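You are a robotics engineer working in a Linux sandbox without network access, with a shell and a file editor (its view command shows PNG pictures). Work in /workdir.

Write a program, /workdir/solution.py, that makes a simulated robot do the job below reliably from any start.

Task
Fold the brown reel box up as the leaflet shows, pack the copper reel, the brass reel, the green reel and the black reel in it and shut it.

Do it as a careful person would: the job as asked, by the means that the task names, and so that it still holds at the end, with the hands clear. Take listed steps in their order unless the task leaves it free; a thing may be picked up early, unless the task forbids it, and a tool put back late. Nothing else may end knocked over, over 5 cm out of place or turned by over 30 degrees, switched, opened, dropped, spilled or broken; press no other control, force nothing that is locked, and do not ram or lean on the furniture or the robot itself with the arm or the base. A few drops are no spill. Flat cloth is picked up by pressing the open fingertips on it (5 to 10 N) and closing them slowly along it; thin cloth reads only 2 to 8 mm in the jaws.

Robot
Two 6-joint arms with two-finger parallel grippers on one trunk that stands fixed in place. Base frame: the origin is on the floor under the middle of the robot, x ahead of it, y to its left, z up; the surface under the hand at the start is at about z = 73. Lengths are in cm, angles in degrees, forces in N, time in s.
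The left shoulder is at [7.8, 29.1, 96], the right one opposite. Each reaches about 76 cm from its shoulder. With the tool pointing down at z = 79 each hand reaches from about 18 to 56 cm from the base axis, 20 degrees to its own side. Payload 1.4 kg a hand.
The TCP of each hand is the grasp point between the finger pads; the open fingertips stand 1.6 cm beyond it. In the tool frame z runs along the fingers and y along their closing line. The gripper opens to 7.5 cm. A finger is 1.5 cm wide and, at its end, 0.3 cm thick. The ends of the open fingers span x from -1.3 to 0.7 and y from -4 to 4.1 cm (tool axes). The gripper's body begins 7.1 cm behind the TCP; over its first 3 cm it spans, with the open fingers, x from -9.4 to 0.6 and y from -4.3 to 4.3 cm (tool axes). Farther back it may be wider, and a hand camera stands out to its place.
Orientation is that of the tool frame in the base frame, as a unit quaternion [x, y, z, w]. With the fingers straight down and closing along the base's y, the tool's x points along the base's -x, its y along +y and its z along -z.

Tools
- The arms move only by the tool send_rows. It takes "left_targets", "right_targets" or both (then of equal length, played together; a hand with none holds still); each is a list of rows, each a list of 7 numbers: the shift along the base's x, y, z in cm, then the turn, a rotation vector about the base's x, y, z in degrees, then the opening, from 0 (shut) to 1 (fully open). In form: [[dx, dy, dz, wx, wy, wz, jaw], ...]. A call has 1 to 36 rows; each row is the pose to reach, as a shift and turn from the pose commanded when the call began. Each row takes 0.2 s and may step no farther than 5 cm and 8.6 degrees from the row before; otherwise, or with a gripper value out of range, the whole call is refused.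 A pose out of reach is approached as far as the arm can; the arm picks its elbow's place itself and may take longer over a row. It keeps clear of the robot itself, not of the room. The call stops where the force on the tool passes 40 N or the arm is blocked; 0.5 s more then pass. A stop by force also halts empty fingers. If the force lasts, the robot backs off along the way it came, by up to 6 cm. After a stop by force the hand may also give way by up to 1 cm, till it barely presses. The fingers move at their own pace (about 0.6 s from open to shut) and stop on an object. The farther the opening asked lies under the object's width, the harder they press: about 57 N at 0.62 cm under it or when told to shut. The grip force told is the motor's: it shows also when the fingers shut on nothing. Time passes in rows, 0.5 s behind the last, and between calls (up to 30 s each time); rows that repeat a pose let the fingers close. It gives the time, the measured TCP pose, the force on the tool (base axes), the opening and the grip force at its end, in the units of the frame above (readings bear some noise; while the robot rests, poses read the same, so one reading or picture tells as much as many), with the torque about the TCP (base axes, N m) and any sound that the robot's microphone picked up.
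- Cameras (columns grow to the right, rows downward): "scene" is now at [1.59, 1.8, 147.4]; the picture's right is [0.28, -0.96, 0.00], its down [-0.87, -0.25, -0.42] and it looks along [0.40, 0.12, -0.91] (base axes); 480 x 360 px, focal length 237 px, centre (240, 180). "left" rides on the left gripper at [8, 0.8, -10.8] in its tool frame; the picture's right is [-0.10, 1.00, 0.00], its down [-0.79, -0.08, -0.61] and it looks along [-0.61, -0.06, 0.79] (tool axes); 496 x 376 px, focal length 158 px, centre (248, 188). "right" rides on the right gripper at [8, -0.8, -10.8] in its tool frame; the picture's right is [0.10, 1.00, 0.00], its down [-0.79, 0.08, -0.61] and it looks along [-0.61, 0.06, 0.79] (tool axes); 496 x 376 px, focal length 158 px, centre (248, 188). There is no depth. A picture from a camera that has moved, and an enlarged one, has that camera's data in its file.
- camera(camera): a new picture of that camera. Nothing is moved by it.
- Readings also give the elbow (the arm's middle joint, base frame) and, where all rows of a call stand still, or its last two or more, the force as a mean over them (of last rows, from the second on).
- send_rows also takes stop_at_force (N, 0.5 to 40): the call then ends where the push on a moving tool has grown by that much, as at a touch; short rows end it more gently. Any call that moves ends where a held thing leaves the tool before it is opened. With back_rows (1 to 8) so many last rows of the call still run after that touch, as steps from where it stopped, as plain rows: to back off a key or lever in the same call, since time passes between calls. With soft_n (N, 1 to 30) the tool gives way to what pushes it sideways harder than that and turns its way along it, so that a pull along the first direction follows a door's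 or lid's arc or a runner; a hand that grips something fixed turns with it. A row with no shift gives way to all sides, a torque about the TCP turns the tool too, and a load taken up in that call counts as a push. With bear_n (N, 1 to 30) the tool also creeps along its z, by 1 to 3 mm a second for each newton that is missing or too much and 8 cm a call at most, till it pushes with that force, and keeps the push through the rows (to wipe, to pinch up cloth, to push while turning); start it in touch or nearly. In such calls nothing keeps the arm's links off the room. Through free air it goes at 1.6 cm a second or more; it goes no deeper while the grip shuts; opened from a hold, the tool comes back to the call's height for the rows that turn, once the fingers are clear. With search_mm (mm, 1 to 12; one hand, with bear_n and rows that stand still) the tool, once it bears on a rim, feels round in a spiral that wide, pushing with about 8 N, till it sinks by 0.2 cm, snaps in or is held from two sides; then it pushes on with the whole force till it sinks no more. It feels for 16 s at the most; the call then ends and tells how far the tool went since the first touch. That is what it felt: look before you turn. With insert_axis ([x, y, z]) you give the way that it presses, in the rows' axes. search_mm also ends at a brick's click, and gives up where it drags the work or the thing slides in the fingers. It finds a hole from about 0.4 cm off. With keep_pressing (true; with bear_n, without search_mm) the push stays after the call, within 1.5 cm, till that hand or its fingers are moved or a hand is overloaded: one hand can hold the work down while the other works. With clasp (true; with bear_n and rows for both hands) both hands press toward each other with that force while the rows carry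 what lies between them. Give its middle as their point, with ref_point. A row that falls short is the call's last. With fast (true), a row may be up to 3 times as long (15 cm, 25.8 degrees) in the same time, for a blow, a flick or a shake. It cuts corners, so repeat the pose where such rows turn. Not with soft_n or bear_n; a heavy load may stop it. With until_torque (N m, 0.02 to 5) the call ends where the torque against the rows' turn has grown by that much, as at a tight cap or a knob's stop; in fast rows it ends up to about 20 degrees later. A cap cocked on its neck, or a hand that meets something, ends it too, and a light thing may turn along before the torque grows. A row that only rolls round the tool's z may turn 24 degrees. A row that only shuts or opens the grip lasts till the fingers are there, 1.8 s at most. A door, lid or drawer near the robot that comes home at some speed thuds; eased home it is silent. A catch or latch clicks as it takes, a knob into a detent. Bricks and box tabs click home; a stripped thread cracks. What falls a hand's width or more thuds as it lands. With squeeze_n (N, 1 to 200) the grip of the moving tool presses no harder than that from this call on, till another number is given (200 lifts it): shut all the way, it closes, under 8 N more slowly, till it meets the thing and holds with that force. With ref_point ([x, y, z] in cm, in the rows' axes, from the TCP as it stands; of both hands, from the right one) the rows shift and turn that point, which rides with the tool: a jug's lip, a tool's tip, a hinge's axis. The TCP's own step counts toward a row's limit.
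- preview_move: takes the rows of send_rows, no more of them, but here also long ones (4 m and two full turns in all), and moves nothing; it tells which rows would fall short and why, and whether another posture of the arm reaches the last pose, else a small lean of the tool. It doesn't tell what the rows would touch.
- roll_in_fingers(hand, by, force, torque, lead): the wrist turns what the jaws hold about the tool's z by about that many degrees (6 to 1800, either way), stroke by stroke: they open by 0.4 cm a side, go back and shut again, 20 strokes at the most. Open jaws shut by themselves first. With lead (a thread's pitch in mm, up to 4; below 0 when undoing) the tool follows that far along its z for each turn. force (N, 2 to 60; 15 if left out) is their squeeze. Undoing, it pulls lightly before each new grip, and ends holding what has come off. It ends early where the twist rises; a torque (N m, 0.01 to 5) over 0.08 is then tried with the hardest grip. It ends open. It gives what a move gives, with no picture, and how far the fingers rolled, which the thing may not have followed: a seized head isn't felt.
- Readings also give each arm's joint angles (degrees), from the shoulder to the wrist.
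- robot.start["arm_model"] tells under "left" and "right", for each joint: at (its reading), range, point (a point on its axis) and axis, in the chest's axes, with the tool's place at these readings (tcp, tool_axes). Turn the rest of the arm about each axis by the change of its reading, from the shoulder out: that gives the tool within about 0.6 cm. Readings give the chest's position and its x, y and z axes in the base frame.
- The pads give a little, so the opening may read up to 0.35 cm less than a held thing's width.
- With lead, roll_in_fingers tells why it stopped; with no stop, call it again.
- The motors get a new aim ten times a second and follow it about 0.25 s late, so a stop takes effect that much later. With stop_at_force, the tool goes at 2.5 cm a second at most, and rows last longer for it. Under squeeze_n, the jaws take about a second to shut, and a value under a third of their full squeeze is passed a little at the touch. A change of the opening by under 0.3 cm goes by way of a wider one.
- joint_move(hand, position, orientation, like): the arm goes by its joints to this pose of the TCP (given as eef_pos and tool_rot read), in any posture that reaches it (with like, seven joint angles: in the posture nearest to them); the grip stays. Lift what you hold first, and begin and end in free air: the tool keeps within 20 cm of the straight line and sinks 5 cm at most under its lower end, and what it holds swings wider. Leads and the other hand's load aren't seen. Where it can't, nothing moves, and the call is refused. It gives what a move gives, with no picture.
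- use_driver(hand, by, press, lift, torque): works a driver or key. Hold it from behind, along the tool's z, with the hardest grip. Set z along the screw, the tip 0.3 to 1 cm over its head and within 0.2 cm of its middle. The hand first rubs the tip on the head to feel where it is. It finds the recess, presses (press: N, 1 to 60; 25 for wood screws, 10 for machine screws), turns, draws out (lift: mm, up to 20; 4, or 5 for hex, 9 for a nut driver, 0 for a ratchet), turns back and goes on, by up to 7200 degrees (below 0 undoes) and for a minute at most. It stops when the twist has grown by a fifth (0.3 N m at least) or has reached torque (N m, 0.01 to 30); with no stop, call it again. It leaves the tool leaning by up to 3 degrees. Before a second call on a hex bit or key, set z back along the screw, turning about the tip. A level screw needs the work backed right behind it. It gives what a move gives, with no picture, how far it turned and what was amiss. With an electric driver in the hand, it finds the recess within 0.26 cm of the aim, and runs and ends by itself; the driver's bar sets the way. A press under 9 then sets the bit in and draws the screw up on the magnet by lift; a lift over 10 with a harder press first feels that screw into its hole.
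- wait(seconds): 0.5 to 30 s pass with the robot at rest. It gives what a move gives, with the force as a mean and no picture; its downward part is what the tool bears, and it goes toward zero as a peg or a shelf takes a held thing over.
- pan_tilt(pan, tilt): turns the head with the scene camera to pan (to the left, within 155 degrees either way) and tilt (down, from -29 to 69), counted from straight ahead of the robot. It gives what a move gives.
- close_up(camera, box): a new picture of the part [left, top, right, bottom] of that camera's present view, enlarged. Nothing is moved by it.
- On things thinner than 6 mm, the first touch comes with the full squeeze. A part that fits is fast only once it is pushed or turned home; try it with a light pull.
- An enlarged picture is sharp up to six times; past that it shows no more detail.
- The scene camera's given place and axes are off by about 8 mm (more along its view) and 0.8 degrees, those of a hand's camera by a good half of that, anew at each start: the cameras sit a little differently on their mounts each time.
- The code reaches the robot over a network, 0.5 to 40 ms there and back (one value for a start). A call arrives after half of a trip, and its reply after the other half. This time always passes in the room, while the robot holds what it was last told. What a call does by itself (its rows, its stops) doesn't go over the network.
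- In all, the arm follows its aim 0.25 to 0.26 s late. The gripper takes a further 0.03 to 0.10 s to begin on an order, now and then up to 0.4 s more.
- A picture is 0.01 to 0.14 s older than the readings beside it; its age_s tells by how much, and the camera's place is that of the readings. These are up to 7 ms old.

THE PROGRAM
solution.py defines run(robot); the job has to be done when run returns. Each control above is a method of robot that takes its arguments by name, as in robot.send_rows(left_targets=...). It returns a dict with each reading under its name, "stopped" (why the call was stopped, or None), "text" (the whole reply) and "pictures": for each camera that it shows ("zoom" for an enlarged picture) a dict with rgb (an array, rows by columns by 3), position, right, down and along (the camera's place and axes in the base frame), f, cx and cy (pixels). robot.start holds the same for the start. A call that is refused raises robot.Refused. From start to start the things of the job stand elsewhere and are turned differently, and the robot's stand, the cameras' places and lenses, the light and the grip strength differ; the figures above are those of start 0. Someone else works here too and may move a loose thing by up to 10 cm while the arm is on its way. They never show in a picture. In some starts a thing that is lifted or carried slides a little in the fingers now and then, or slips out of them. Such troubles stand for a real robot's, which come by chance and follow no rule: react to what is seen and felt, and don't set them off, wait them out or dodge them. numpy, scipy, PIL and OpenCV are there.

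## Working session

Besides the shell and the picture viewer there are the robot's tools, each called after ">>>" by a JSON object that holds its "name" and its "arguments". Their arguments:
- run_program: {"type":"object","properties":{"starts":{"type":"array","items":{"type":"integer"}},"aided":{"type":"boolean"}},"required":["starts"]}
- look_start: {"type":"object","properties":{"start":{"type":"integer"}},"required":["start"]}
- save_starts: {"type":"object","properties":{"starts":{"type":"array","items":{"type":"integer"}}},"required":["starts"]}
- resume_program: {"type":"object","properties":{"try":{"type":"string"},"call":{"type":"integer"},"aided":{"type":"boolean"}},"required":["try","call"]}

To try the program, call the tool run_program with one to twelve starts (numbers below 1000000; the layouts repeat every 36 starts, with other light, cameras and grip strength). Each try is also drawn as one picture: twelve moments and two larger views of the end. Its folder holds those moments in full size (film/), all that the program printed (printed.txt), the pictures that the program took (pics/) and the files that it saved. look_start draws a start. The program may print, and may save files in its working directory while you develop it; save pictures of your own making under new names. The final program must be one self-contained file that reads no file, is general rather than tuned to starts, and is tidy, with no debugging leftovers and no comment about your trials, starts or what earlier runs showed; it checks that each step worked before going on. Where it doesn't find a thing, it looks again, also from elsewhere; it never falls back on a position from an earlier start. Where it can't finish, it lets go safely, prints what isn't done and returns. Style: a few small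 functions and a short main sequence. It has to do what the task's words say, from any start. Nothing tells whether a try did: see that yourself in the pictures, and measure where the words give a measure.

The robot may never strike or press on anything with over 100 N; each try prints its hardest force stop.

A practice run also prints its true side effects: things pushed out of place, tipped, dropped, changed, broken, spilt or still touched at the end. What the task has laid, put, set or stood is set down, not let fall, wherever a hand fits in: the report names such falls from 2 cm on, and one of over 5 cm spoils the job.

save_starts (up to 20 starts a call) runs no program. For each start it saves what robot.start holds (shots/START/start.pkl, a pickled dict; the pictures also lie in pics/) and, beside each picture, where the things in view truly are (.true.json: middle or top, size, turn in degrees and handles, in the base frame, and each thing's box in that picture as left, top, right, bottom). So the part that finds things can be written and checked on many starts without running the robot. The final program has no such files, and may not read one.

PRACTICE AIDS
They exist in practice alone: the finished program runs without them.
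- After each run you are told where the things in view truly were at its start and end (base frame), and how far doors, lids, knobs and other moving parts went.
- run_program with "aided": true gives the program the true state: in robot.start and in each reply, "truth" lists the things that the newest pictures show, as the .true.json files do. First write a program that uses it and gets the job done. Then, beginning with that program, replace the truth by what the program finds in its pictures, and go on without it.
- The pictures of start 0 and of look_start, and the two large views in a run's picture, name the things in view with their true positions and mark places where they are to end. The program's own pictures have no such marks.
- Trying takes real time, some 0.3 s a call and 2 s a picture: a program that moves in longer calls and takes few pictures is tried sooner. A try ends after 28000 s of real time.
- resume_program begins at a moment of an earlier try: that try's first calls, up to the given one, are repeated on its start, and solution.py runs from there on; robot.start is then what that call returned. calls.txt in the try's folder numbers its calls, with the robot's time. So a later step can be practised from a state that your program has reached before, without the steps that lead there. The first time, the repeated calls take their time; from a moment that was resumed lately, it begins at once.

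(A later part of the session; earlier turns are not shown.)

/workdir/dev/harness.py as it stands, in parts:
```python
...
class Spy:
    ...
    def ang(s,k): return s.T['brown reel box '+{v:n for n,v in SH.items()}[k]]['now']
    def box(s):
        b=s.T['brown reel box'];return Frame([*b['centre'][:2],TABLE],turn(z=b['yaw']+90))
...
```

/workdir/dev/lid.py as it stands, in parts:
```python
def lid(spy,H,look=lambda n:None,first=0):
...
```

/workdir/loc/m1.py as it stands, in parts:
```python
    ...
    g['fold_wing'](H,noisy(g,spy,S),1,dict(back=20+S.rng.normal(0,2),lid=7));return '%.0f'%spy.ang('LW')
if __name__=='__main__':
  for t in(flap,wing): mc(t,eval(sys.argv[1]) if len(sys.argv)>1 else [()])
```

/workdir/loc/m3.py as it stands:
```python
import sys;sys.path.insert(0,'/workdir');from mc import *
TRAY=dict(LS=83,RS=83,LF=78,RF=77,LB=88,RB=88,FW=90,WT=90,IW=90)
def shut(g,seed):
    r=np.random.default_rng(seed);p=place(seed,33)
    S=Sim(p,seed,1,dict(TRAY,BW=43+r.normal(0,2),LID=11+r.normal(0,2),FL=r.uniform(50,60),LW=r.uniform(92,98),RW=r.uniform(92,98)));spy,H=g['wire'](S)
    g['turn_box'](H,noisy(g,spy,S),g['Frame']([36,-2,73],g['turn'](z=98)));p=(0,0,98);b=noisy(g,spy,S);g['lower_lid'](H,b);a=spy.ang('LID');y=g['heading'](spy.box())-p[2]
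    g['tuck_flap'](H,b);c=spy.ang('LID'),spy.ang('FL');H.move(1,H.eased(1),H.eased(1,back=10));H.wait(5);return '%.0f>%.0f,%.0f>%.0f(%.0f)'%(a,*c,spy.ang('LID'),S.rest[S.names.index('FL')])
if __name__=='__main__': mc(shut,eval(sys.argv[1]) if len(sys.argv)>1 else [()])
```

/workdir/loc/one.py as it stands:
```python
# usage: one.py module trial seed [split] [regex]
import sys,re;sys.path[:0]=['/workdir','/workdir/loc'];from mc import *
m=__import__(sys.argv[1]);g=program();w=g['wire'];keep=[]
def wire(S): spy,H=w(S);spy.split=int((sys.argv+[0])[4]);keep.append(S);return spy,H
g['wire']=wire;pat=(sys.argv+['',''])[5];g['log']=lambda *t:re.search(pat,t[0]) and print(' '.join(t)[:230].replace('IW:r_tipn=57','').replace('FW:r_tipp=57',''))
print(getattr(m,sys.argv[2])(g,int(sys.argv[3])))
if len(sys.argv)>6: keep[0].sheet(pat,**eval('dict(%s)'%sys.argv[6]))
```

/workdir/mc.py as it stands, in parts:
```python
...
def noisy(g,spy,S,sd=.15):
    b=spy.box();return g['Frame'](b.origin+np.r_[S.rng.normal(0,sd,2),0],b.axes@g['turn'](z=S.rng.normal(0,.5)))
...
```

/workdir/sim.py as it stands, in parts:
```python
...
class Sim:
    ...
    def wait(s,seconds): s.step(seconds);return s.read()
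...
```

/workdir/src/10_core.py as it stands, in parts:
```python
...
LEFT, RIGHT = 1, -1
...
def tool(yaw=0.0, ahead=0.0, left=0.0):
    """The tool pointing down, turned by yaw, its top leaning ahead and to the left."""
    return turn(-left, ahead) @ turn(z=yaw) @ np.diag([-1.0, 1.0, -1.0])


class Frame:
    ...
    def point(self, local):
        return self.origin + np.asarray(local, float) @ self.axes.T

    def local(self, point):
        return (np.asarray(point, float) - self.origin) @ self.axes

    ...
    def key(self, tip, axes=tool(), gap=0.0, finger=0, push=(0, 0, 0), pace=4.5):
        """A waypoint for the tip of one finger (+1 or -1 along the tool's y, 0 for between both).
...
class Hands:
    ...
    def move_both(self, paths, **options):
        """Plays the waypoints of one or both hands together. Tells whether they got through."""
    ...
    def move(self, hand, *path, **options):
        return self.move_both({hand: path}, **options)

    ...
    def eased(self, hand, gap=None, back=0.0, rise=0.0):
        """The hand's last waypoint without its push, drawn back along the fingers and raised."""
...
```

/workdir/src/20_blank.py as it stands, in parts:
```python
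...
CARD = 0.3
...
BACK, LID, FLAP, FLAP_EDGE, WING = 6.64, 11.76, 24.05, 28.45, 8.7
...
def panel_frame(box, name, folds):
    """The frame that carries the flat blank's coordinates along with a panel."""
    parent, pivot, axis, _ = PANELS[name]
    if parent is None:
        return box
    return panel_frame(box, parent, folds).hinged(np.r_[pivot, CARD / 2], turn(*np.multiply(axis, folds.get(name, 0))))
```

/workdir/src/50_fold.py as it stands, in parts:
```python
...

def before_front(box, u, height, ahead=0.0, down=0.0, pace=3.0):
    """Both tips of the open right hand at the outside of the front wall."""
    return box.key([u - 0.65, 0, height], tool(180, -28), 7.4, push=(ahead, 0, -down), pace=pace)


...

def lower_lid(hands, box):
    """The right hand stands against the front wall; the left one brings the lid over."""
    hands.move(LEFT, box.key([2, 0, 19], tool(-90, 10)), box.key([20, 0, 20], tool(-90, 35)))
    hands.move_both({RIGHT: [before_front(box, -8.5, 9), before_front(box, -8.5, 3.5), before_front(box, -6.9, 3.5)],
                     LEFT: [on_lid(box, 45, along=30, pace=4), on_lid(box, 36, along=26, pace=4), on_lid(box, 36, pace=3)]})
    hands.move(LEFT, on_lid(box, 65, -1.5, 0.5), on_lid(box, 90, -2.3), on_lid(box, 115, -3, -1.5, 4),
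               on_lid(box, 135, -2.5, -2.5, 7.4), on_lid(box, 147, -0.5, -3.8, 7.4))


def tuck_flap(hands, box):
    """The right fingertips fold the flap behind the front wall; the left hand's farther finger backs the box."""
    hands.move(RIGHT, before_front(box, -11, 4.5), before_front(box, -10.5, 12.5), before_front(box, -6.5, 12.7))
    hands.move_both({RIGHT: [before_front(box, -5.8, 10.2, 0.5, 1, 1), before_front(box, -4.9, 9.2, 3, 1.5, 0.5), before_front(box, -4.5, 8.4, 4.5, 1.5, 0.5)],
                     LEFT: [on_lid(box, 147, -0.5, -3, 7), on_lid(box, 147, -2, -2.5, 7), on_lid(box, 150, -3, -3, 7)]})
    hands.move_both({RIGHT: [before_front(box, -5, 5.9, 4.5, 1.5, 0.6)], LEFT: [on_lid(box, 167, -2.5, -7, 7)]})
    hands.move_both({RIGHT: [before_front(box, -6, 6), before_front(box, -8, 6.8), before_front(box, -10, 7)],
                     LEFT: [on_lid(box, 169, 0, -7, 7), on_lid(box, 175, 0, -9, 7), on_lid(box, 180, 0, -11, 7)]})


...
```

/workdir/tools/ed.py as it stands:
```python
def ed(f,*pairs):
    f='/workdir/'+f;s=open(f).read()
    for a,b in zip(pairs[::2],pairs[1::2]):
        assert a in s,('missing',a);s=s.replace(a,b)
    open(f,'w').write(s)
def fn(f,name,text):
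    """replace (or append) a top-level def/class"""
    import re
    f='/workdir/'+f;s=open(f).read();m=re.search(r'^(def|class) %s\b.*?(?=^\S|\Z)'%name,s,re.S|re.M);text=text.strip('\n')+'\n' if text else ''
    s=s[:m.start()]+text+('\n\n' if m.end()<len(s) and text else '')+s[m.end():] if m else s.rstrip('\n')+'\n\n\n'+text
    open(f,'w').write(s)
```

View /workdir/pics/m.png

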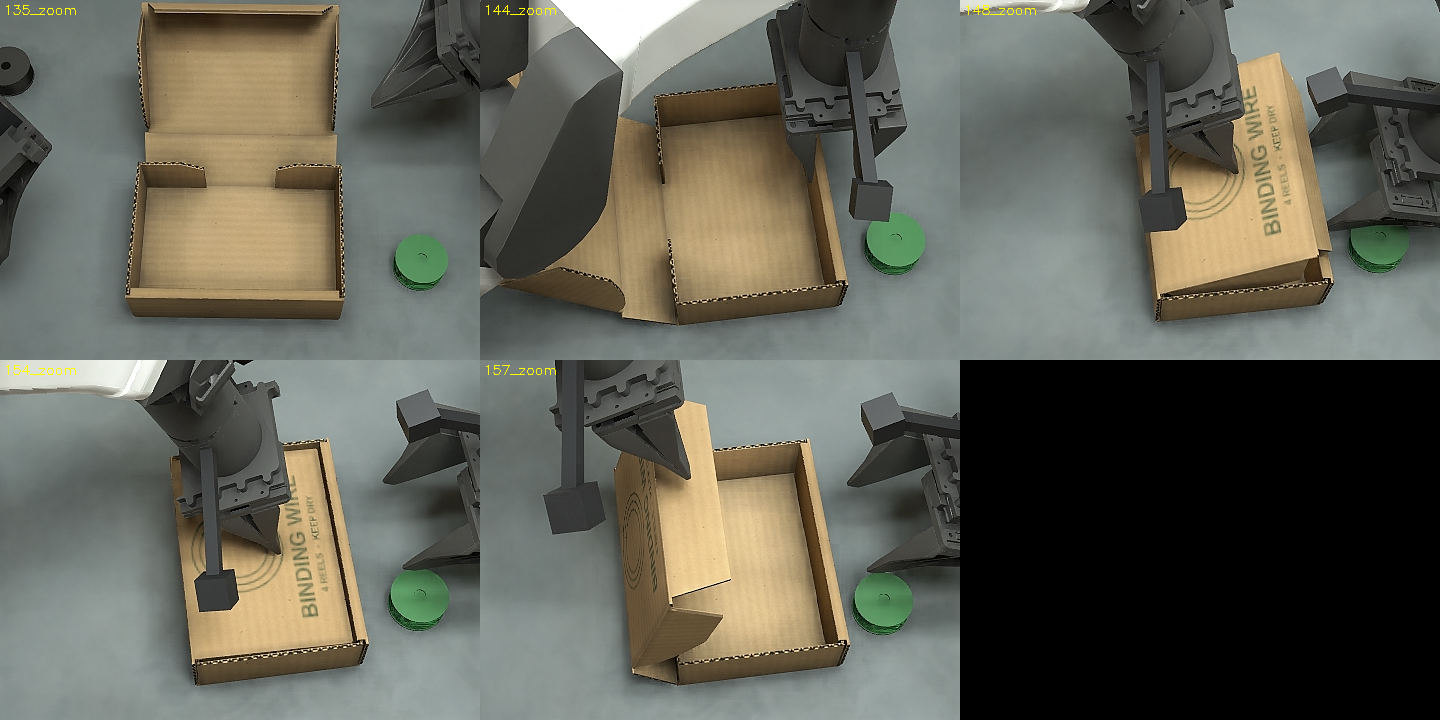

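```bash
cd /workdir && cp src/50_fold.py /tmp/50_fold_A.py
PYTHONPATH=tools python3 - <<'E'
from ed import *
F='src/50_fold.py'
fn(F,'on_lid','''
def on_lid(box, angle, along=FLAP, ahead=0.0, up=0.0, off=0.0, pace=2.0):
    """The sloping edges of the left fingers on the lid, which has come so far round from the table."""
    folds = {"back": min(angle - 10, 90), "lid": max(angle - 90, 10)}
    axes = tool(180, min(137 - angle, 45))
    spot = box.local(panel_frame(box, "lid", folds).point([along, 0, -CARD / 2 - off]))
    return box.key(spot + axes @ [2.55, 0, 1.7], axes, 7.4, push=(ahead, 0, up), pace=pace)
''')
fn(F,'before_front','''
def before_front(box, u, height, ahead=0.0, down=0.0, gap=0.0, lean=35, finger=-1, pace=3.0):
    """The tip of the right hand's outer (-1) or inner (+1) finger at the front of the box."""
    return box.key([u, 0, height], tool(-90, -lean), gap, finger, (ahead, 0, -down), pace)
''')
fn(F,'lower_lid','''
def lower_lid(hands, box):
    """The right hand stands against the front wall; the left one brings the lid over and pins its hinge."""
    hands.move(LEFT, box.key([2, 0, 19], tool(-120, 10), 7.4), box.key([20, 0, 20], tool(180, 35), 7.4))
    hands.move_both({RIGHT: [before_front(box, -8.5, 9), before_front(box, -8.5, 3.5), before_front(box, -6.9, 3.5)],
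                     LEFT: [on_lid(box, 48, 28, off=2, pace=4), on_lid(box, 48, 25, off=1.5, pace=4)]})
    hands.move(LEFT, on_lid(box, 65, FLAP, -1.5, 0.5), on_lid(box, 92, FLAP, -2), on_lid(box, 120, 19, -2, -1),
               on_lid(box, 137, 14, -1.5, -2, 0.3), on_lid(box, 137, LID, -1.5, -3), on_lid(box, 137, LID, -2, -14))
''')
fn(F,'tuck_flap','''
def tuck_flap(hands, box):
    """One right fingertip folds the flap behind the front wall, the other one keeps the lid down and presses it home."""
    at = lambda *a, **k: before_front(box, *a, **k)
    hands.move(RIGHT, at(-10.5, 4.5), at(-10, 13.5, gap=3.6), at(-6, 14.5, gap=3.6))
    hands.move(RIGHT, at(-5.3, 11.5, 1, 1.5, 3.6, pace=1), at(-4.8, 9, 4.5, 2, 3.6, pace=0.6), at(-4.8, 5.9, 5, 2.5, 3.6, pace=0.6))
    hands.move(RIGHT, at(-3.7, 7.2, 0, 3, 3.8, 20, 1, 1), at(-3.7, 5.3, 0, 8, 5, 20, 1, 0.6))
''')
ed('loc/m3.py',"H.move(1,H.eased(1),H.eased(1,back=10));","H.move(1,H.eased(1),H.eased(1,back=10));H.move(-1,H.eased(-1),H.eased(-1,back=10));")
E
time python3 loc/one.py m3 shut 0 4 'lower|tuck|shut' "views=[(188,5)],span=40,at=(0,3,10),cols=6,W=300"
```

```text
#13 lower_lid.4 t=15 |l F11 w6.62 
#14 lower_lid.8 t=16 |l F9 w7.40 
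#15 lower_lid.12 t=17 |l F7 w7.40 
#16 lower_lid.16 t=18 |l F7 w7.40 
#17 lower_lid.4 t=19 |l F4 w7.40 |r F7 w3.75 
#18 lower_lid.8 t=20 box(36.4,-1.7,0.0;98/0) |l F4 w7.40 |r F7 w-0.05 
#19 lower_lid.12 t=21 |l F5 w7.40 |r F3 w-0.05 
#20 lower_lid.4 t=22 BW=54 LID=14 |l F4 w7.40 
#21 lower_lid.8 t=23 BW=72 LID=19 |l F7 w7.40 
#22 lower_lid.12 t=25 RB=90 LB=90 BW=90 LID=24 |l F8 w7.40 LID:l_tipn=5
#23 lower_lid.16 t=26 LID=45 |l F10 w7.40 LID:l_tipn=12 LID:l_finn=5
#24 lower_lid.20 t=27 box(36.9,-2.0,0.0;99/0) RB=94 LB=94 |l e0.5,-0.2,-0.3 F15 w7.38 BW:LB=4 BW:RB=4 LID:l_tipn=21 LID:l_finn=3 LID:l_tipp=21
#25 tuck_flap.4 t=28 box(37.1,-3.0,0.0;100/0) |r F3 w1.80 BW:LB=4 BW:RB=4 LID:l_tipp=17 LID:l_finp=6 LID:l_tipn=3 LID:l_finn=6
#26 tuck_flap.8 t=29 box(37.1,-3.5,0.0;100/0) RB=90 LB=90 BW=89 FL=-35 |r e0.3,-1.5,-0.4 F6 w3.58 BW:LB=2 BW:RB=2 LID:l_tipp=12 LID:l_finp=12 FL:r_tipp=6 GAP0.1,l_m5,r_tipp
#27 tuck_flap.4 t=31 box(37.1,-4.1,0.0;99/0) RB=88 LB=88 BW=76 LID=60 FL=-32 |r F8 w3.58 LID:l_tipp=6 LID:l_finp=15 FL:r_tipp=6 LID:l_finn=14 FL:r_finp=4 LB:LW=2 RB:RW=5 GAP0.5,l_m5,r_tipp
#28 tuck_flap.8 t=32 FL=-35 |r F10 w3.57 LID:l_finp=17 LID:l_finn=16 FL:r_tipp=8 FL:r_finp=4 LB:LW=5 RB:RW=7 GAP0.0,l_m5,r_finp
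#29 tuck_flap.12 t=33 FL=-33 RW=102 |r F12 w3.57 LID:l_finp=13 LID:l_finn=14 FL:r_tipp=5 FL:r_finp=14 LB:LW=13 RB:RW=9 LID:r_tipp=6 LID:r_finp=9 LID:l_tipn=3 GAP-0.1,l_m5,r_finp
#30 tuck_flap.16 t=34 |r e0.4,0.4,0.7 F11 w3.58 LID:l_finp=13 LID:l_finn=14 FL:r_finp=16 LB:LW=13 RB:RW=7 LID:l_tipn=4 GAP0.5,l_body,r_tipp
#31 tuck_flap.4 t=35 box(37.1,-4.7,0.0;97/0) BW=74 FL=-18 RW=99 |r F6 w3.80 LID:l_tipn=11 LID:l_finn=9 FL:r_finp=7 LB:LW=7 RB:RW=3 FL:r_body=2 GAP1.0,l_m5,r_body
#32 tuck_flap.8 t=36 FL=-20 LW=94 |r e0.4,0.1,0.9 F15 w4.93 LID:l_tipn=9 LID:l_finn=15 FL:r_finp=7 LB:LW=7 RB:RW=5
#33 shut.4 t=38 box(37.4,-6.0,3.0;97/26) BW=57 LID=35 FL=0 |l F2 w7.40 LID:l_finn=9 FL:r_finp=4 LB:LW=6 RB:RW=3 IW:r_finn=16
#34 shut.8 t=39 box(37.4,-6.2,3.2;97/29) BW=52 LID=32 |l e0.5,0.4,0.3 F3 w7.40 B:r_tipp=4 IW:r_finn=2
#35 shut.4 t=40 box(37.1,-5.8,0.3;99/2) BW=61 LID=39 FL=5 RW=97 |r F3 w5.00 IW:r_finn=2
#36 shut.8 t=41 box(37.1,-5.9,0.0;100/0) LW=92 |r F3 w5.00 
#37 shut(w) t=46 
46>60,-20>38(1)
real	0m6.477s
user	0m6.303s
sys	0m0.056s
```

View /workdir/pics/m.png

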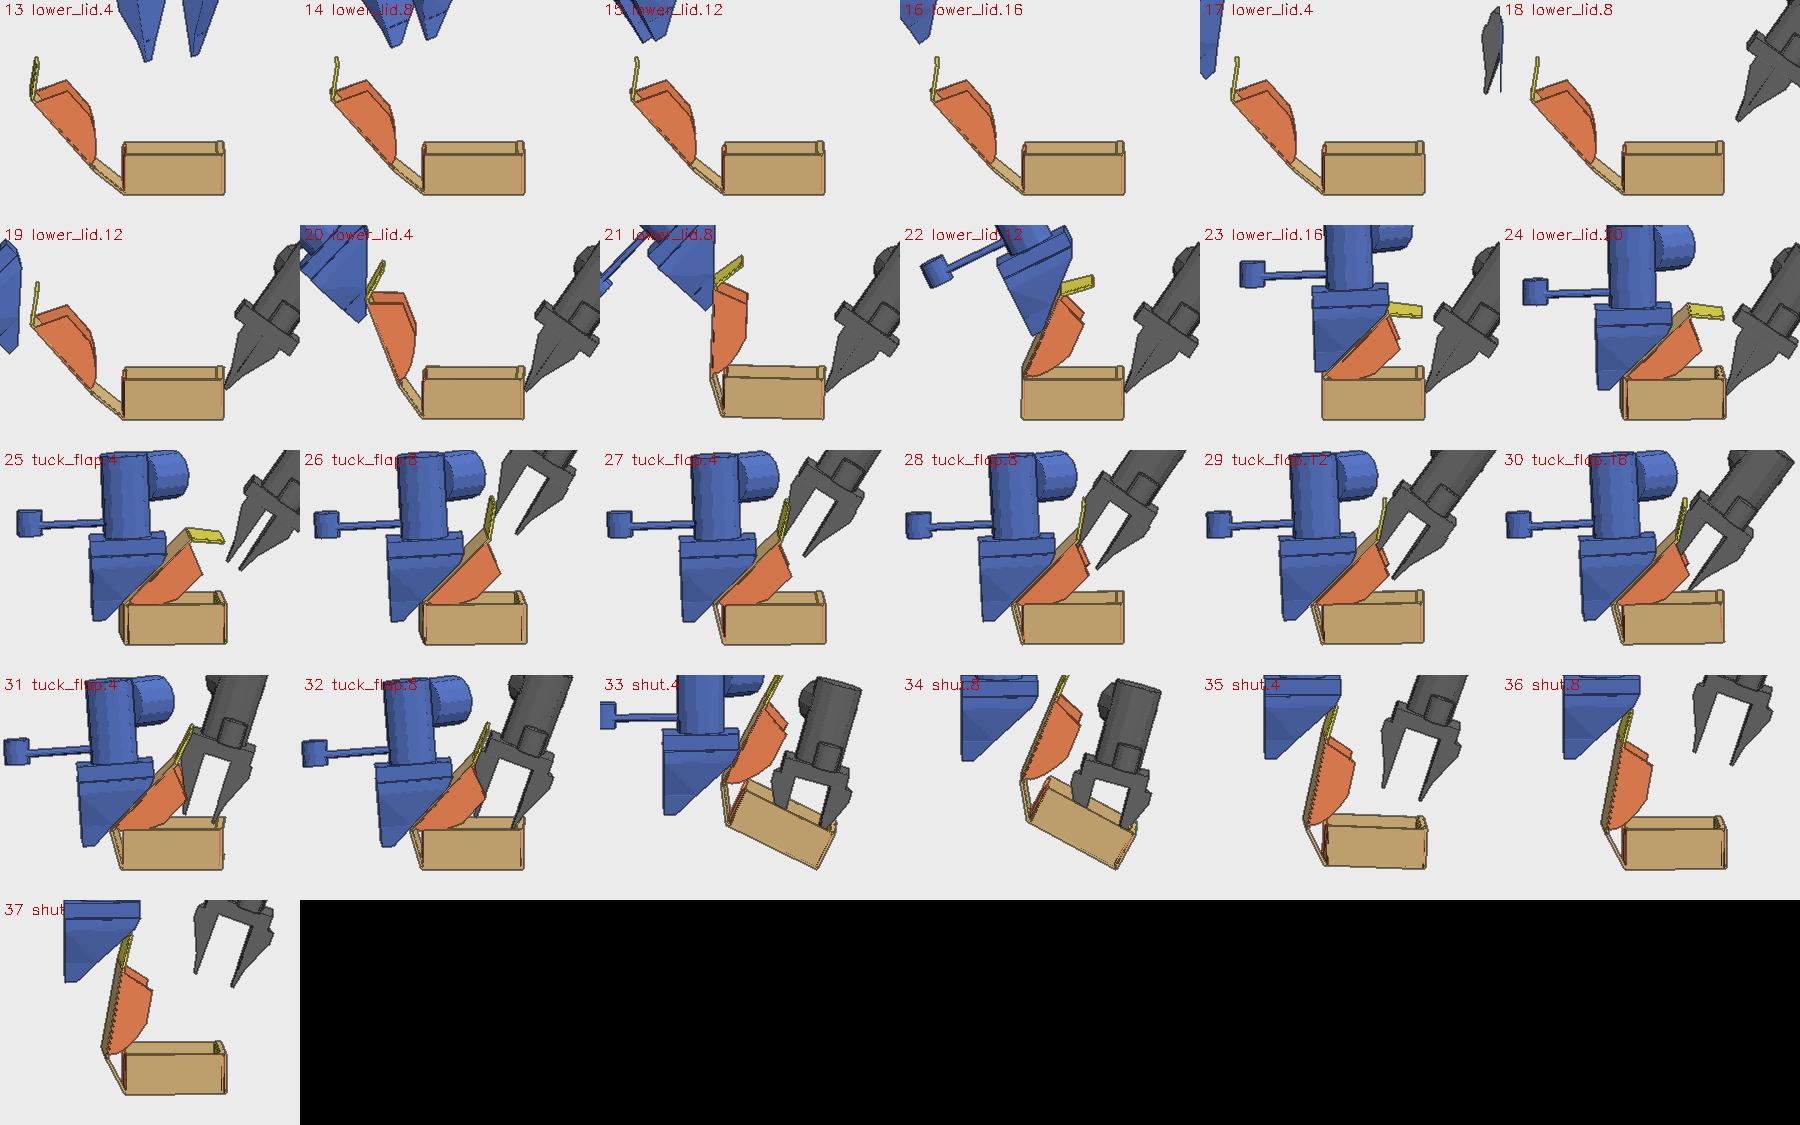

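```bash
cd /workdir && PYTHONPATH=tools python3 - <<'E'
from ed import *
F='src/50_fold.py'
ed(F,"on_lid(box, 137, 14, -1.5, -2, 0.3), on_lid(box, 137, LID, -1.5, -3), on_lid(box, 137, LID, -2, -14))","on_lid(box, 141, 14, -1.5, -2, 1), on_lid(box, 141, LID, -1.5, -2, 0.8), on_lid(box, 141, LID, 0, -8))",
"at(-10.5, 4.5), at(-10, 13.5, gap=3.6), at(-6, 14.5, gap=3.6))","at(-10.5, 4.5), at(-10, 15.5), at(-5.6, 15, gap=3.6))")
E
time python3 loc/one.py m3 shut 0 4 'lower_lid.(16|20)|tuck|shut' "views=[(188,5)],span=30,at=(0,0,9),cols=6,W=280"; python3 loc/m3.py
```

```text
#16 lower_lid.16 t=18 |l F7 w7.40 
#23 lower_lid.16 t=26 LID=48 |l F9 w7.40 BW:LB=2 BW:RB=2 LID:l_tipn=7 LID:l_finn=5
#24 lower_lid.20 t=27 box(36.8,-1.7,0.0;99/0) LID=50 |l F10 w7.39 BW:LB=2 BW:RB=2 LID:l_finn=5 LID:l_tipn=17
#25 tuck_flap.4 t=28 box(37.1,-1.9,0.0;100/0) |r F3 w-0.05 BW:LB=2 BW:RB=2 LID:l_tipp=8 LID:l_finp=4 LID:l_tipn=13 LID:l_finn=4
#26 tuck_flap.8 t=29 box(37.3,-2.3,0.0;100/0) |r e0.3,-0.9,-0.1 F5 w3.59 BW:LB=2 BW:RB=2 LID:l_tipp=8 LID:l_finn=3 LID:l_finp=3 l_m5:r_finp=3 GAP-1.5,l_m5,r_tipp
#27 tuck_flap.4 t=31 box(37.2,-2.6,0.0;101/0) BW=88 LID=55 FL=75 |r F6 w3.60 LID:l_finp=7 l_m5:r_finp=3 LID:l_tipp=8 FL:r_tipn=3 GAP-1.1,l_m5,r_finp
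#28 tuck_flap.8 t=32 box(36.7,-2.4,0.0;99/0) BW=83 LID=67 FL=94 |r F8 w3.61 LID:l_tipp=12 FL:r_tipn=6 LB:LW=2 RB:RW=3 LID:l_tipn=3 GAP-1.1,l_m5,r_finp
#29 tuck_flap.12 t=33 box(36.8,-1.5,0.0;99/0) BW=85 LID=76 FL=96 |r F8 w3.62/1 LID:l_tipp=14 LID:l_tipn=12 FL:r_tipn=6 LB:LW=2 RB:RW=4 GAP-1.1,l_m5,r_body
#30 tuck_flap.16 t=34 box(37.1,-1.0,0.0;99/0) LID=83 FL=93 |r e0.5,0.1,-0.3 F7 w3.62/2 LID:l_tipn=14 FL:r_tipn=5 RB:RW=3 LID:l_tipp=14 GAP-0.3,l_m5,r_body
#31 tuck_flap.4 t=35 box(37.4,-1.8,0.0;101/0) BW=89 |r F1 w3.80 FL:IW=3 BW:LB=2 BW:RB=2 LID:l_tipn=19 FL:r_tipn=4 LID:l_tipp=14 LID:r_tipp=3 GAP0.1,l_m5,r_body
#32 tuck_flap.8 t=36 box(37.5,-2.2,0.0;102/0) BW=87 LID=96 FL=82 |r e0.2,-0.3,-0.4 F10 w5.01/1 FL:IW=3 LID:l_tipp=11 LID:r_tipp=12 B:FL=10 GAP2.0,l_m5,r_body
#33 shut.4 t=38 |l F3 w7.40 B:FL=10 FL:IW=2 LID:l_tipp=6 LID:r_tipp=13 RB:RW=2
#34 shut.8 t=39 |l e0.2,0.1,0.4 F3 w7.40 B:FL=8 FL:IW=2 LID:r_tipp=9 RB:RW=2
#35 shut.4 t=40 |r F3 w5.00 B:FL=7 FL:IW=2 LID:r_tipp=8 RB:RW=2
#36 shut.8 t=41 |r F3 w5.00 FL:IW=2
#37 shut(w) t=46 FL:IW=2
50>96,82>96(53)
[] 50>93,85>96(53)!cam!l_m5,r_tipp-1.5 50>93,86>96(53)!cam!l_m5,r_tipp-1.7 50>92,86>96(59)!cam!l_m5,r_tipp-1.6 50>93,85>96(58)!cam!l_m5,r_tipp-1.6 49>92,86>90(61)!cam!l_m5,r_tipp-1.6 50>93,86>96(56)!cam!l_m5,r_tipp-1.5 50>92,86>96(56)!cam!l_m5,r_tipp-1.5 49>92,86>91(61)!cam!l_m5,r_tipp-1.4 49>92,86>96(54)!cam!l_m5,r_tipp-1.6 49>92,86>96(57)!cam!l_m5,r_tipp-1.5
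real	0m5.789s
user	0m5.594s
sys	0m0.076s
```

View /workdir/pics/m.png

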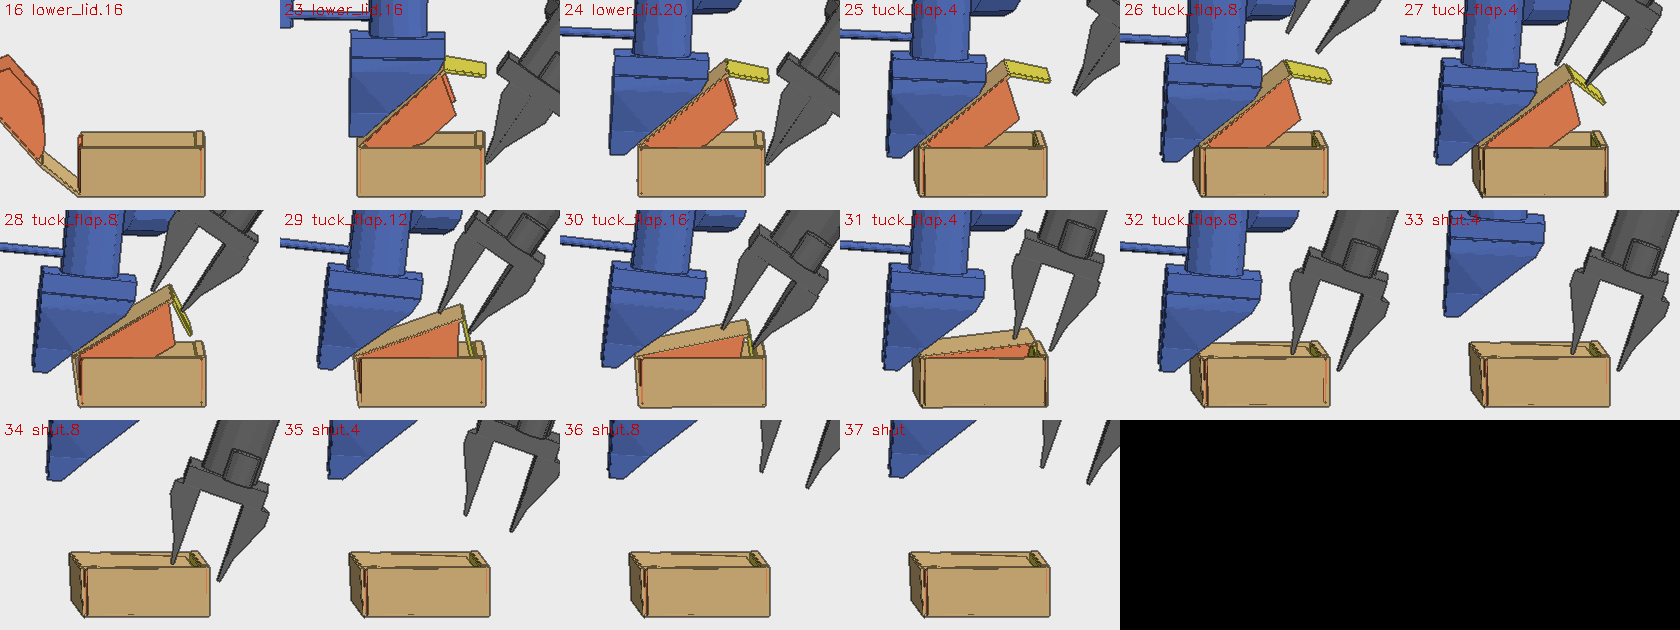

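```bash
cd /workdir && PYTHONPATH=tools python3 - <<'E'
from ed import *
F='src/50_fold.py'
ed(F,"on_lid(box, 141, 14, -1.5, -2, 1), on_lid(box, 141, LID, -1.5, -2, 0.8), on_lid(box, 141, LID, 0, -8))","*[on_lid(box, 135, *way) for way in ((14, -1.5, -2, 1), (LID, -1.5, -2, 0.8), (LID, -1, -7))])",
"at(-10.5, 4.5), at(-10, 15.5), at(-5.6, 15, gap=3.6))","at(-10, 4.5), at(-9.5, 15.5, lean=52), at(-5.2, 15.5, lean=52))",
"at(-5.3, 11.5, 1, 1.5, 3.6, pace=1), at(-4.8, 9, 4.5, 2, 3.6, pace=0.6)","at(-5.2, 11.5, 1, 1.5, 2.5, 50, pace=1), at(-4.8, 9, 4.5, 2, 3.3, 45, pace=0.6)",
"at(-4.8, 5.9, 5, 2.5, 3.6, pace=0.6)","at(-4.8, 5.9, 5, 2.5, 3.4, 40, pace=0.6)")
E
python3 loc/m3.py "[(),[('box, 135, *way','box, 130, *way'),('at(-5.2, 15.5','at(-4.6, 16.5'),('-9.5, 15.5','-9, 16.5')]]"; python3 loc/one.py m3 shut 1 4 'lower_lid.(20)|tuck'
```

```text
[] 44>79,97>95(64) 43>87,21>51(35) 43>84,50>50(58) 44>80,97>90(64) 43>49,99>33(67) 44>88,21>51(38) 43>86,32>51(39) 43>87,21>51(38) 43>92,86>96(57) 42>53,86>34(57)
['box, 130, *way', 'at(-4.6, 16.5', '-9, 16.5'] 39>57,121>31(68) 39>60,103>39(57) 39>43,62>32(62) 39>41,59>32(59) 38>49,115>31(68) 39>50,71>32(67) 39>45,61>32(59) 38>53,122>30(70) 38>68,94>43(54) 38>51,112>31(67)
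#24 lower_lid.20 t=27 LID=43 |l e0.2,-0.7,0.5 F14 w7.39 BW:LB=2 BW:RB=2 LID:l_finn=3 LID:l_tipn=11
#25 tuck_flap.4 t=28 box(36.5,-1.9,0.0;100/0) |r F3 w-0.05 BW:LB=2 BW:RB=2 LID:l_tipn=14 LID:l_finn=3 LID:l_finp=3
#26 tuck_flap.8 t=29 RB=91 |r F9 w-0.05 BW:LB=2 BW:RB=2 LID:l_tipn=14 LID:l_finn=4 LID:l_finp=4
#27 tuck_flap.4 t=30 box(36.9,-2.1,0.0;100/0) LID=45 FL=79 |r F6 w2.00 BW:LB=2 BW:RB=2 LID:l_tipn=15 LID:l_finn=3 FL:r_tipn=3 LID:l_tipp=5
#28 tuck_flap.8 t=31 box(37.2,-2.3,0.0;101/0) RB=89 BW=79 LID=61 FL=88 |r F9 w2.98 LID:l_tipn=14 FL:r_tipn=4 LID:l_tipp=9 FL:r_tipp=9 LB:LW=5 RB:RW=3
#29 tuck_flap.12 t=33 box(37.6,-1.3,0.3;101/2) FL=90 LW=100 |r F14 w3.34 LID:l_tipp=13 LID:l_tipn=18 FL:r_tipp=14 FL:r_tipn=5 LB:LW=12 RB:RW=11 LID:l_finn=2 GAP1.2,l_body,r_tipp
#30 tuck_flap.16 t=34 box(38.4,0.1,0.0;102/0) LS=91 LID=63 FL=86 RW=96 LW=108 |r e2.6,1.8,4.0 F19 w3.42/2 LID:l_tipp=17 LID:l_tipn=17 FL:r_tipp=24 FL:r_tipn=3 LB:LW=12 RB:RW=29 GAP1.9,l_body,r_tipp
#31 tuck_flap.4 t=35 box(38.7,0.1,0.0;101/0) LS=88 BW=87 LID=80 FL=54 LW=99 |r F6 w3.71 LID:l_tipp=12 FL:r_tipp=19 FL:r_tipn=2 LB:LW=24 RB:RW=38 B:LF=3 B:LB=3 B:RF=4 B:RB=5 BW:RB=2 LID:l_tipn=25
#32 tuck_flap.8 t=36 RB=90 BW=90 LID=87 FL=24 |r F13 w4.70 LID:l_tipn=18 FL:r_tipp=12 FL:WT=9
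#33 tuck_flap.12 t=37 FL=21 |r e1.8,-0.8,0.6 F16 w5.00 FL:WT=12 LID:l_tipn=13 FL:r_tipp=15
43>87,21>52(26)
```

```bash
cd /workdir && PYTHONPATH=tools python3 - <<'E'
from ed import *
F='src/50_fold.py'
ed(F,"box, 135, *way","box, 140, *way")
fn(F,'tuck_flap','''
def tuck_flap(hands, box):
    """One right fingertip folds the flap behind the front wall, the other one keeps the lid down and presses it home."""
    at = lambda *a, **k: before_front(box, *a, **k)
    hands.move(RIGHT, at(-10, 4.5), at(-9.5, 15, lean=50), at(-5.6, 14.8, gap=2, lean=48))
    hands.move(RIGHT, at(-5.9, 9.8, 1.5, 1.5, 3.8, 36, pace=1), at(-4.9, 8, 4.5, 2, 3.8, pace=0.5), at(-4.9, 5.9, 5, 2.5, 3.8, pace=0.6))
    hands.move(RIGHT, at(-3.7, 7.2, 0, 3, 3.8, 20, 1, 1), at(-3.7, 5.3, 0, 8, 5, 20, 1, 0.6))
''')
E
cat > loc/m3.py <<'E'
import sys;sys.path.insert(0,'/workdir');from mc import *
TRAY=dict(LS=83,RS=83,LF=78,RF=77,LB=88,RB=88,FW=90,WT=90,IW=90)
def shut(g,seed):
    r=np.random.default_rng(seed);p=(36+r.normal(0,.3),-2+r.normal(0,.3),98+r.normal(0,1.5))
    S=Sim(p,seed,1.3,dict(TRAY,BW=41+r.normal(0,2),LID=10+r.normal(0,2),FL=r.uniform(44,56),LW=r.uniform(88,96),RW=r.uniform(88,96)));mu=r.uniform(.45,1)
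    for i,n in enumerate(S.gn):
        if re.match('[lr]_(tip|fin)',n): S.m.geom_friction[i,0]=mu
    spy,H=g['wire'](S);b=noisy(g,spy,S,.25);g['lower_lid'](H,b);a=spy.ang('LID')
    g['tuck_flap'](H,b);c=spy.ang('LID'),spy.ang('FL');H.move_both({h:[H.eased(h),H.eased(h,back=10)] for h in(1,-1)});H.wait(2);return '%.0f>%.0f,%.0f>%.0f(%.0f)'%(a,*c,spy.ang('LID'),S.rest[S.names.index('FL')]) if spy.ang('LID')<86 else 'ok%.0f'%S.rest[S.names.index('FL')]
if __name__=='__main__': mc(shut,eval(sys.argv[1]) if len(sys.argv)>1 else [()],int((sys.argv+[14,14])[2]))
E
time python3 loc/m3.py "[(),[('box, 140, *way','box, 136, *way')],[('box, 140, *way','box, 144, *way')],[('([u, 0, h','([u-.5, 0, h')],[('([u, 0, h','([u+.5, 0, h')]]"
```

```text
[] 48>76,99>56(67)!l_m5,r_body-0.6 ok53!l_m5,r_body-0.6 ok54!l_m5,r_body-0.5 48>76,90>75(51)!l_m5,r_body-0.6 ok51!l_m5,r_body-0.7 11>11,49>11(49)!cam!l_m5,r_body-0.5 ok56!l_m5,r_body-0.5 ok57!l_m5,r_body-0.5 ok51!l_m5,r_body-0.5 11>11,55>11(55)!cam!l_m5,r_body-0.6 8>8,46>8(46)!cam!l_m5,r_body-0.6 ok57!l_m5,r_body-0.7 22>11,70>15(62)!cam!l_m5,r_body-0.6 9>9,56>11(55)!cam!l_m5,r_body-0.7
['box, 136, *way'] 45>86,98>59(68)!l_body,r_tipp0.5 44>80,97>59(59)!l_body,r_tipp0.5 ok56!l_body,r_tipp0.5 ok52!l_body,r_tipp0.5 43>79,97>55(56)!l_body,r_tipp0.5 11>11,48>11(49)!cam!l_body,r_tipp0.5 46>77,98>56(64)!l_body,r_tipp0.3 43>76,99>55(63)!l_body,r_tipp0.5 ok54!l_body,r_tipp0.5 13>11,56>11(55)!l_body,r_tipp0.4 8>8,46>8(46)!l_body,r_tipp0.5 43>82,94>59(59)!l_m5,r_body0.6 21>10,67>14(59)!cam!l_body,r_tipp0.5 8>9,56>11(55)!l_body,r_tipp0.5
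['box, 144, *way'] ok60!cam!l_m5,r_body-1.9 ok51!cam!l_m5,r_body-1.9 ok53!l_m5,r_body-1.8 ok51!cam!l_m5,r_body-1.9 50>85,40>58(48)!cam!l_m5,r_body-2.0 11>11,49>11(49)!cam!l_m5,r_body-1.8 ok50!cam!l_m5,r_body-1.8 51>78,97>56(58)!cam!l_m5,r_body-1.8 52>85,42>59(49)!l_m5,r_body-1.8 11>11,57>11(55)!cam!l_m5,r_body-1.9 8>8,46>8(46)!cam!l_m5,r_body-1.9 ok56!cam!l_m5,r_body-2.0 21>11,71>14(64)!cam!l_m5,r_body-1.9 9>12,57>11(55)!cam!l_m5,r_body-2.0
['([u-.5, 0, h'] 48>78,97>57(65)!l_m5,r_body-0.2 ok53!l_m5,r_body-0.2 ok54!l_m5,r_body-0.1 ok51!l_m5,r_body-0.2 ok52!l_m5,r_body-0.3 11>11,49>11(49)!cam!l_m5,r_body-0.1 ok55!l_m5,r_body-0.0 ok58!l_m5,r_body-0.1 ok51!l_m5,r_body-0.0 14>11,56>11(55)!l_m5,r_body0.0 8>8,46>8(46)!cam!l_m5,r_body-0.1 ok57!l_m5,r_body-0.2 37>44,33>22(32)!cam!l_m5,r_body-0.2 60>75,100>54(67)!cam!l_m5,r_body-0.3
['([u+.5, 0, h'] 49>81,97>56(69)!l_m5,r_body-1.0 ok51!l_m5,r_body-1.0 ok54!l_m5,r_body-0.9 48>84,44>59(49)!l_m5,r_body-1.1 ok51!l_m5,r_body-1.1 11>11,48>11(49)!cam!l_m5,r_body-0.9 ok52!l_m5,r_body-1.0 ok56!l_m5,r_body-0.9 ok51!l_m5,r_body-1.0 11>11,56>11(55)!cam!l_m5,r_body-1.0 11>11,46>11(46)!cam!l_m5,r_body-1.0 ok55!l_m5,r_body-1.1 23>18,64>18(62)!cam!l_m5,r_body-1.1 10>11,55>11(55)!cam!l_m5,r_body-1.1
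real	1m25.321s
user	2m30.547s
sys	0m0.254s
```

```bash
cd /workdir && PYTHONPATH=tools python3 - <<'E'
from ed import *
ed('loc/m3.py',"b=noisy(g,spy,S,.25);","b=noisy(g,spy,S,.25);H.move(1,g['WORLD'].key([30,30,24]),b.key([-6,0,24],g['tool'](-90)));")
E
python3 loc/one.py m3 shut 5 0 'lower_lid|shut' | head -5; python3 loc/one.py m3 shut 0 3 'lower_lid.(21)|tuck' "views=[(188,5)],span=22,at=(0,0,7),cols=6,W=280"; python3 loc/one.py m3 shut 3 3 'tuck' | tail -8
```

```text
#1 shut t=3 box(35.8,-2.3,0.0;97/0) RS=88 LS=88 RF=89 LF=89 RB=88 LB=88 FW=90 WT=90 IW=90 BW=38 LID=11 FL=49 RW=88 LW=91 |l e3.1,0.7,-11.1 F14 w-0.05 >>stopped: the force passed its limit !!ik left [47, 78, 17, 88, 90, 54] 17.3 
#2 lower_lid t=6 |l e0.0,0.2,0.4 F5 w7.40 
#3 lower_lid t=9 |l F3 w7.40 |r e-0.5,0.1,-0.3 F2 w-0.05 
#4 lower_lid t=13 RB=90 LB=90 BW=90 LID=49 |l F9 w7.40 LID:l_tipp=2 LID:l_tipn=4 LID:l_finn=3 LID:l_finp=4
#8 shut t=22 BW=87 LID=96 FL=82 |l e0.3,-0.0,0.8 F3 w7.40 |r F4 w5.00 B:FL=7 LID:l_tipn=4 LID:r_tipp=9
#21 lower_lid.21 t=20 LID=48 |l e0.3,-0.4,0.3 F11 w7.40 LID:l_finn=4 LID:l_tipn=8
#22 tuck_flap.3 t=21 box(36.4,-1.6,0.0;99/0) |r F4 w-0.05 LID:l_tipn=9 LID:l_finn=2
#23 tuck_flap.6 t=22 |r F4 w-0.05 LID:l_tipn=9 LID:l_finn=2
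#24 tuck_flap.9 t=23 box(36.8,-1.8,0.0;100/0) |r F8 w2.00 LID:l_tipn=8 LID:l_finn=2 GAP1.2,l_m5,r_tipp
#25 tuck_flap.3 t=24 FL=68 |r F5 w2.90 LID:l_tipn=9 LID:l_finn=2 GAP1.4,l_m5,r_finp
#26 tuck_flap.6 t=25 box(37.2,-1.7,0.0;101/0) LID=54 FL=89 |r F6 w3.80 FL:r_tipn=2 LID:l_tipn=10 GAP0.9,l_m5,r_finp
#27 tuck_flap.9 t=26 box(37.5,-1.6,0.0;101/0) BW=87 LID=60 FL=102 |r F7 w3.80 LID:l_tipn=10 FL:r_tipn=3 LID:l_tipp=6 GAP0.2,l_m5,r_body
#28 tuck_flap.12 t=27 box(37.8,-1.5,0.0;101/0) BW=83 LID=68 FL=113 |r F7 w3.82/1 LID:l_tipn=13 FL:r_tipn=3 LID:l_tipp=7 RB:RW=2 LID:r_tipp=3 GAP-0.2,l_m5,r_body
#29 tuck_flap.15 t=28 box(38.1,-1.1,0.0;101/0) LID=74 FL=118 |r e0.8,1.1,0.5 F7 w3.83/3 LID:l_tipn=15 LID:r_tipp=5 FL:r_tipn=3 LB:LW=2 RB:RW=2 LID:l_tipp=8 GAP0.4,l_m5,r_body
#30 tuck_flap.3 t=29 box(38.1,-1.4,0.0;100/0) BW=90 LID=77 FL=98 |r F4 w3.81 BW:LB=2 BW:RB=2 LID:l_tipn=14 LID:r_tipp=6 FL:r_tipn=5 FL:IW=2 GAP0.9,l_m5,r_body
#31 tuck_flap.6 t=30 LID=92 FL=86 |r F5 w4.40 FL:IW=2 BW:LB=2 LID:l_tipn=11 LID:r_tipp=3 LB:LID=2 GAP1.4,l_m5,r_body
#32 tuck_flap.9 t=30 |r e-0.0,-0.4,-0.4 F11 w5.01/1 B:FL=8 FL:IW=2 LID:l_tipn=7 LID:r_tipp=10
ok62
#25 tuck_flap.6 t=24 box(38.8,-3.0,0.0;101/0) BW=82 LID=66 FL=76 |r F6 w3.80 LID:l_tipn=14 FL:r_tipn=4 LID:l_tipp=4 LB:LW=2 RB:RW=3 GAP0.7,l_m5,r_finp
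#26 tuck_flap.9 t=25 box(39.1,-2.6,0.0;102/0) LID=68 FL=90 |r F7 w3.81 LID:l_tipn=17 FL:r_tipn=6 LB:LW=3 RB:RW=3 GAP0.0,l_m5,r_body
#27 tuck_flap.12 t=26 box(39.2,-1.8,0.0;102/0) BW=84 LID=73 FL=94 |r F8 w3.81/1 LID:l_tipn=21 FL:r_tipn=7 LB:LW=5 RB:RW=4 LID:l_tipp=2 GAP-0.4,l_m5,r_body
#28 tuck_flap.15 t=27 box(39.3,-1.4,0.0;101/0) LID=80 |r e1.2,0.2,-0.3 F7 w3.82/2 LID:l_tipn=18 FL:r_tipn=6 LB:LW=3 RB:RW=3 LID:l_tipp=2 GAP0.2,l_m5,r_body
#29 tuck_flap.3 t=28 box(39.3,-1.6,0.0;102/0) BW=85 FL=93 |r F1 w3.81/1 FL:IW=4 LID:l_tipn=16 FL:r_tipn=5 LB:LW=2 RB:RW=2 LID:r_tipp=4 GAP0.6,l_m5,r_body
#30 tuck_flap.6 t=29 box(39.4,-2.2,0.0;101/0) BW=87 LID=94 FL=84 |r F4 w4.40 FL:IW=5 LID:l_tipn=19 LID:r_tipp=4 LID:l_tipp=2 GAP1.1,l_m5,r_body
#31 tuck_flap.9 t=30 LID=96 FL=82 |r e0.3,-0.5,-0.6 F9 w5.01/1 FL:IW=4 LID:l_tipn=17 LID:r_tipp=9 B:FL=7
ok52
```

View /workdir/pics/m.png

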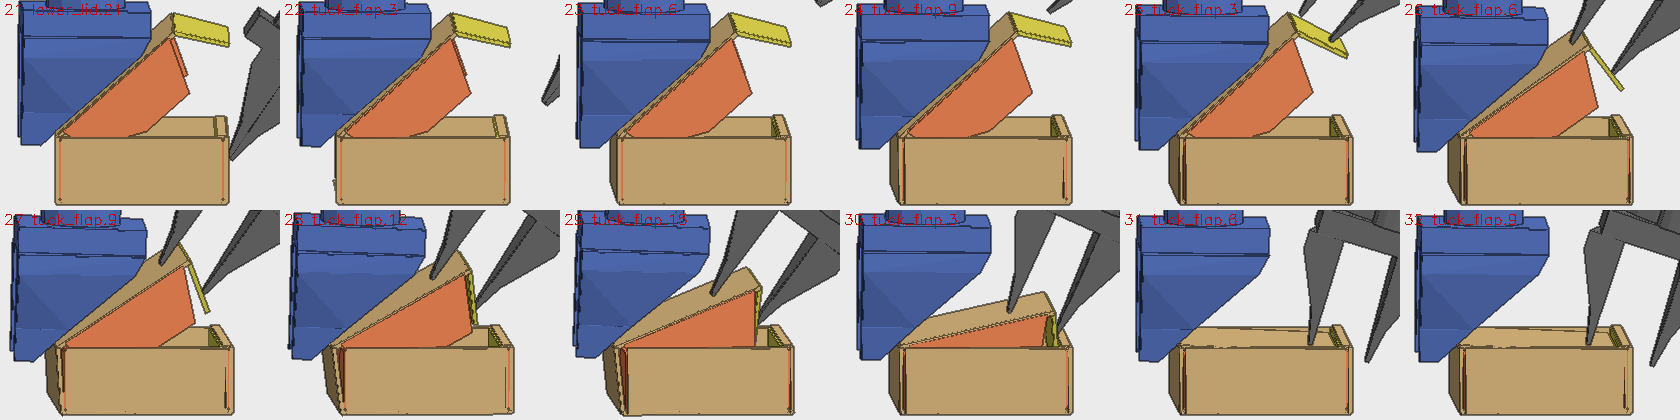

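```bash
cd /workdir && PYTHONPATH=tools python3 - <<'E'
from ed import *
F='src/50_fold.py'
ed('loc/m3.py',"H.move(1,g['WORLD'].key([30,30,24]),b.key([-6,0,24],g['tool'](-90)));","H.move(1,g['WORLD'].key([22,25,17]),g['WORLD'].key([22,-5,15]),b.key([-6,0,10],g['tool'](-90)));",
"RW=r.uniform(88,96)));","RW=r.uniform(88,96)),reels=[np.add(p[:2],(g['turn'](z=p[2])@[u,v,0])[:2]) for u in(-2.3,2.7) for v in(-4,4)]);")
ed(F,"(LID, -1, -7))","(LID, -1.5, -4))")
fn(F,'tuck_flap','''
def tuck_flap(hands, box):
    """One right fingertip folds the flap behind the front wall, the other one keeps the lid down and presses it home."""
    at = lambda *a, **k: before_front(box, *a, **k)
    hands.move(RIGHT, at(-10, 4.5), at(-9.5, 15, lean=52), at(-5.8, 14.8, gap=1, lean=52))
    hands.move_both({RIGHT: [at(-6.1, 10, 1.5, 1.5, 3.4, 44, pace=1), at(-5.1, 8, 4.5, 2, 3.8, pace=0.5), at(-5.1, 5.9, 5, 2.5, 3.8, pace=0.6)],
                     LEFT: [on_lid(box, 138, LID, -2, -4), on_lid(box, 126, LID, -4, -6), on_lid(box, 126, LID, -4, -6)]})
    hands.move_both({RIGHT: [at(-3.7, 7.2, 0, 3, 3.8, 20, 1, 1), at(-3.7, 5.3, 0, 8, 5, 20, 1, 0.6)], LEFT: [on_lid(box, 126, LID, -1, -3)]})
''')
E
time python3 loc/m3.py "[(),[('box, 140, *way','box, 137, *way')],[('([u, 0, h','([u-.5, 0, h')],[('([u, 0, h','([u+.5, 0, h')]]"
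```

```text
[] 48>86,34>47(46) 48>81,93>44(62) ok58 48>81,92>44(61)!stop!ik 46>79,52>46(49) ok63 49>93,86>48(68) 47>84,58>47(56) 48>92,86>48(62) 48>48,105>31(67) 48>82,92>83(60) 46>84,55>48(55) 47>85,35>49(44) 60>67,72>38(70)!stop!ik
['box, 137, *way'] 45>59,95>33(70) 45>85,34>48(44) 46>86,32>46(45) 45>86,34>47(45)!stop!ik 43>54,90>32(70) ok59 46>93,86>49(64) 44>45,63>34(62) 45>92,86>85(59) 45>48,105>31(67) ok51 43>46,58>35(58) 44>83,62>47(53) 60>67,75>37(70)!stop!ik
['([u-.5, 0, h'] 48>86,31>48(44) 48>86,33>47(44) 48>76,90>40(54) 48>86,34>47(44)!stop!ik 46>82,62>47(49) ok52 48>93,86>48(63) 47>55,79>33(69) ok54 48>37,68>29(67) ok48 46>45,56>36(56) 47>61,80>33(69) 60>57,67>35(68)!stop!ik
['([u+.5, 0, h'] 48>87,102>44(72) 48>84,95>43(66) ok64 48>81,92>44(64)!stop!ik 46>69,120>45(73) 49>93,85>49(68) 49>79,95>43(70) 47>60,110>37(70) 48>76,98>43(65) 48>53,113>32(66) 48>84,92>83(59) 46>81,93>43(64) 47>70,122>47(74) 60>66,79>39(72)!stop!ik
real	2m8.184s
user	3m45.118s
sys	0m0.222s
```

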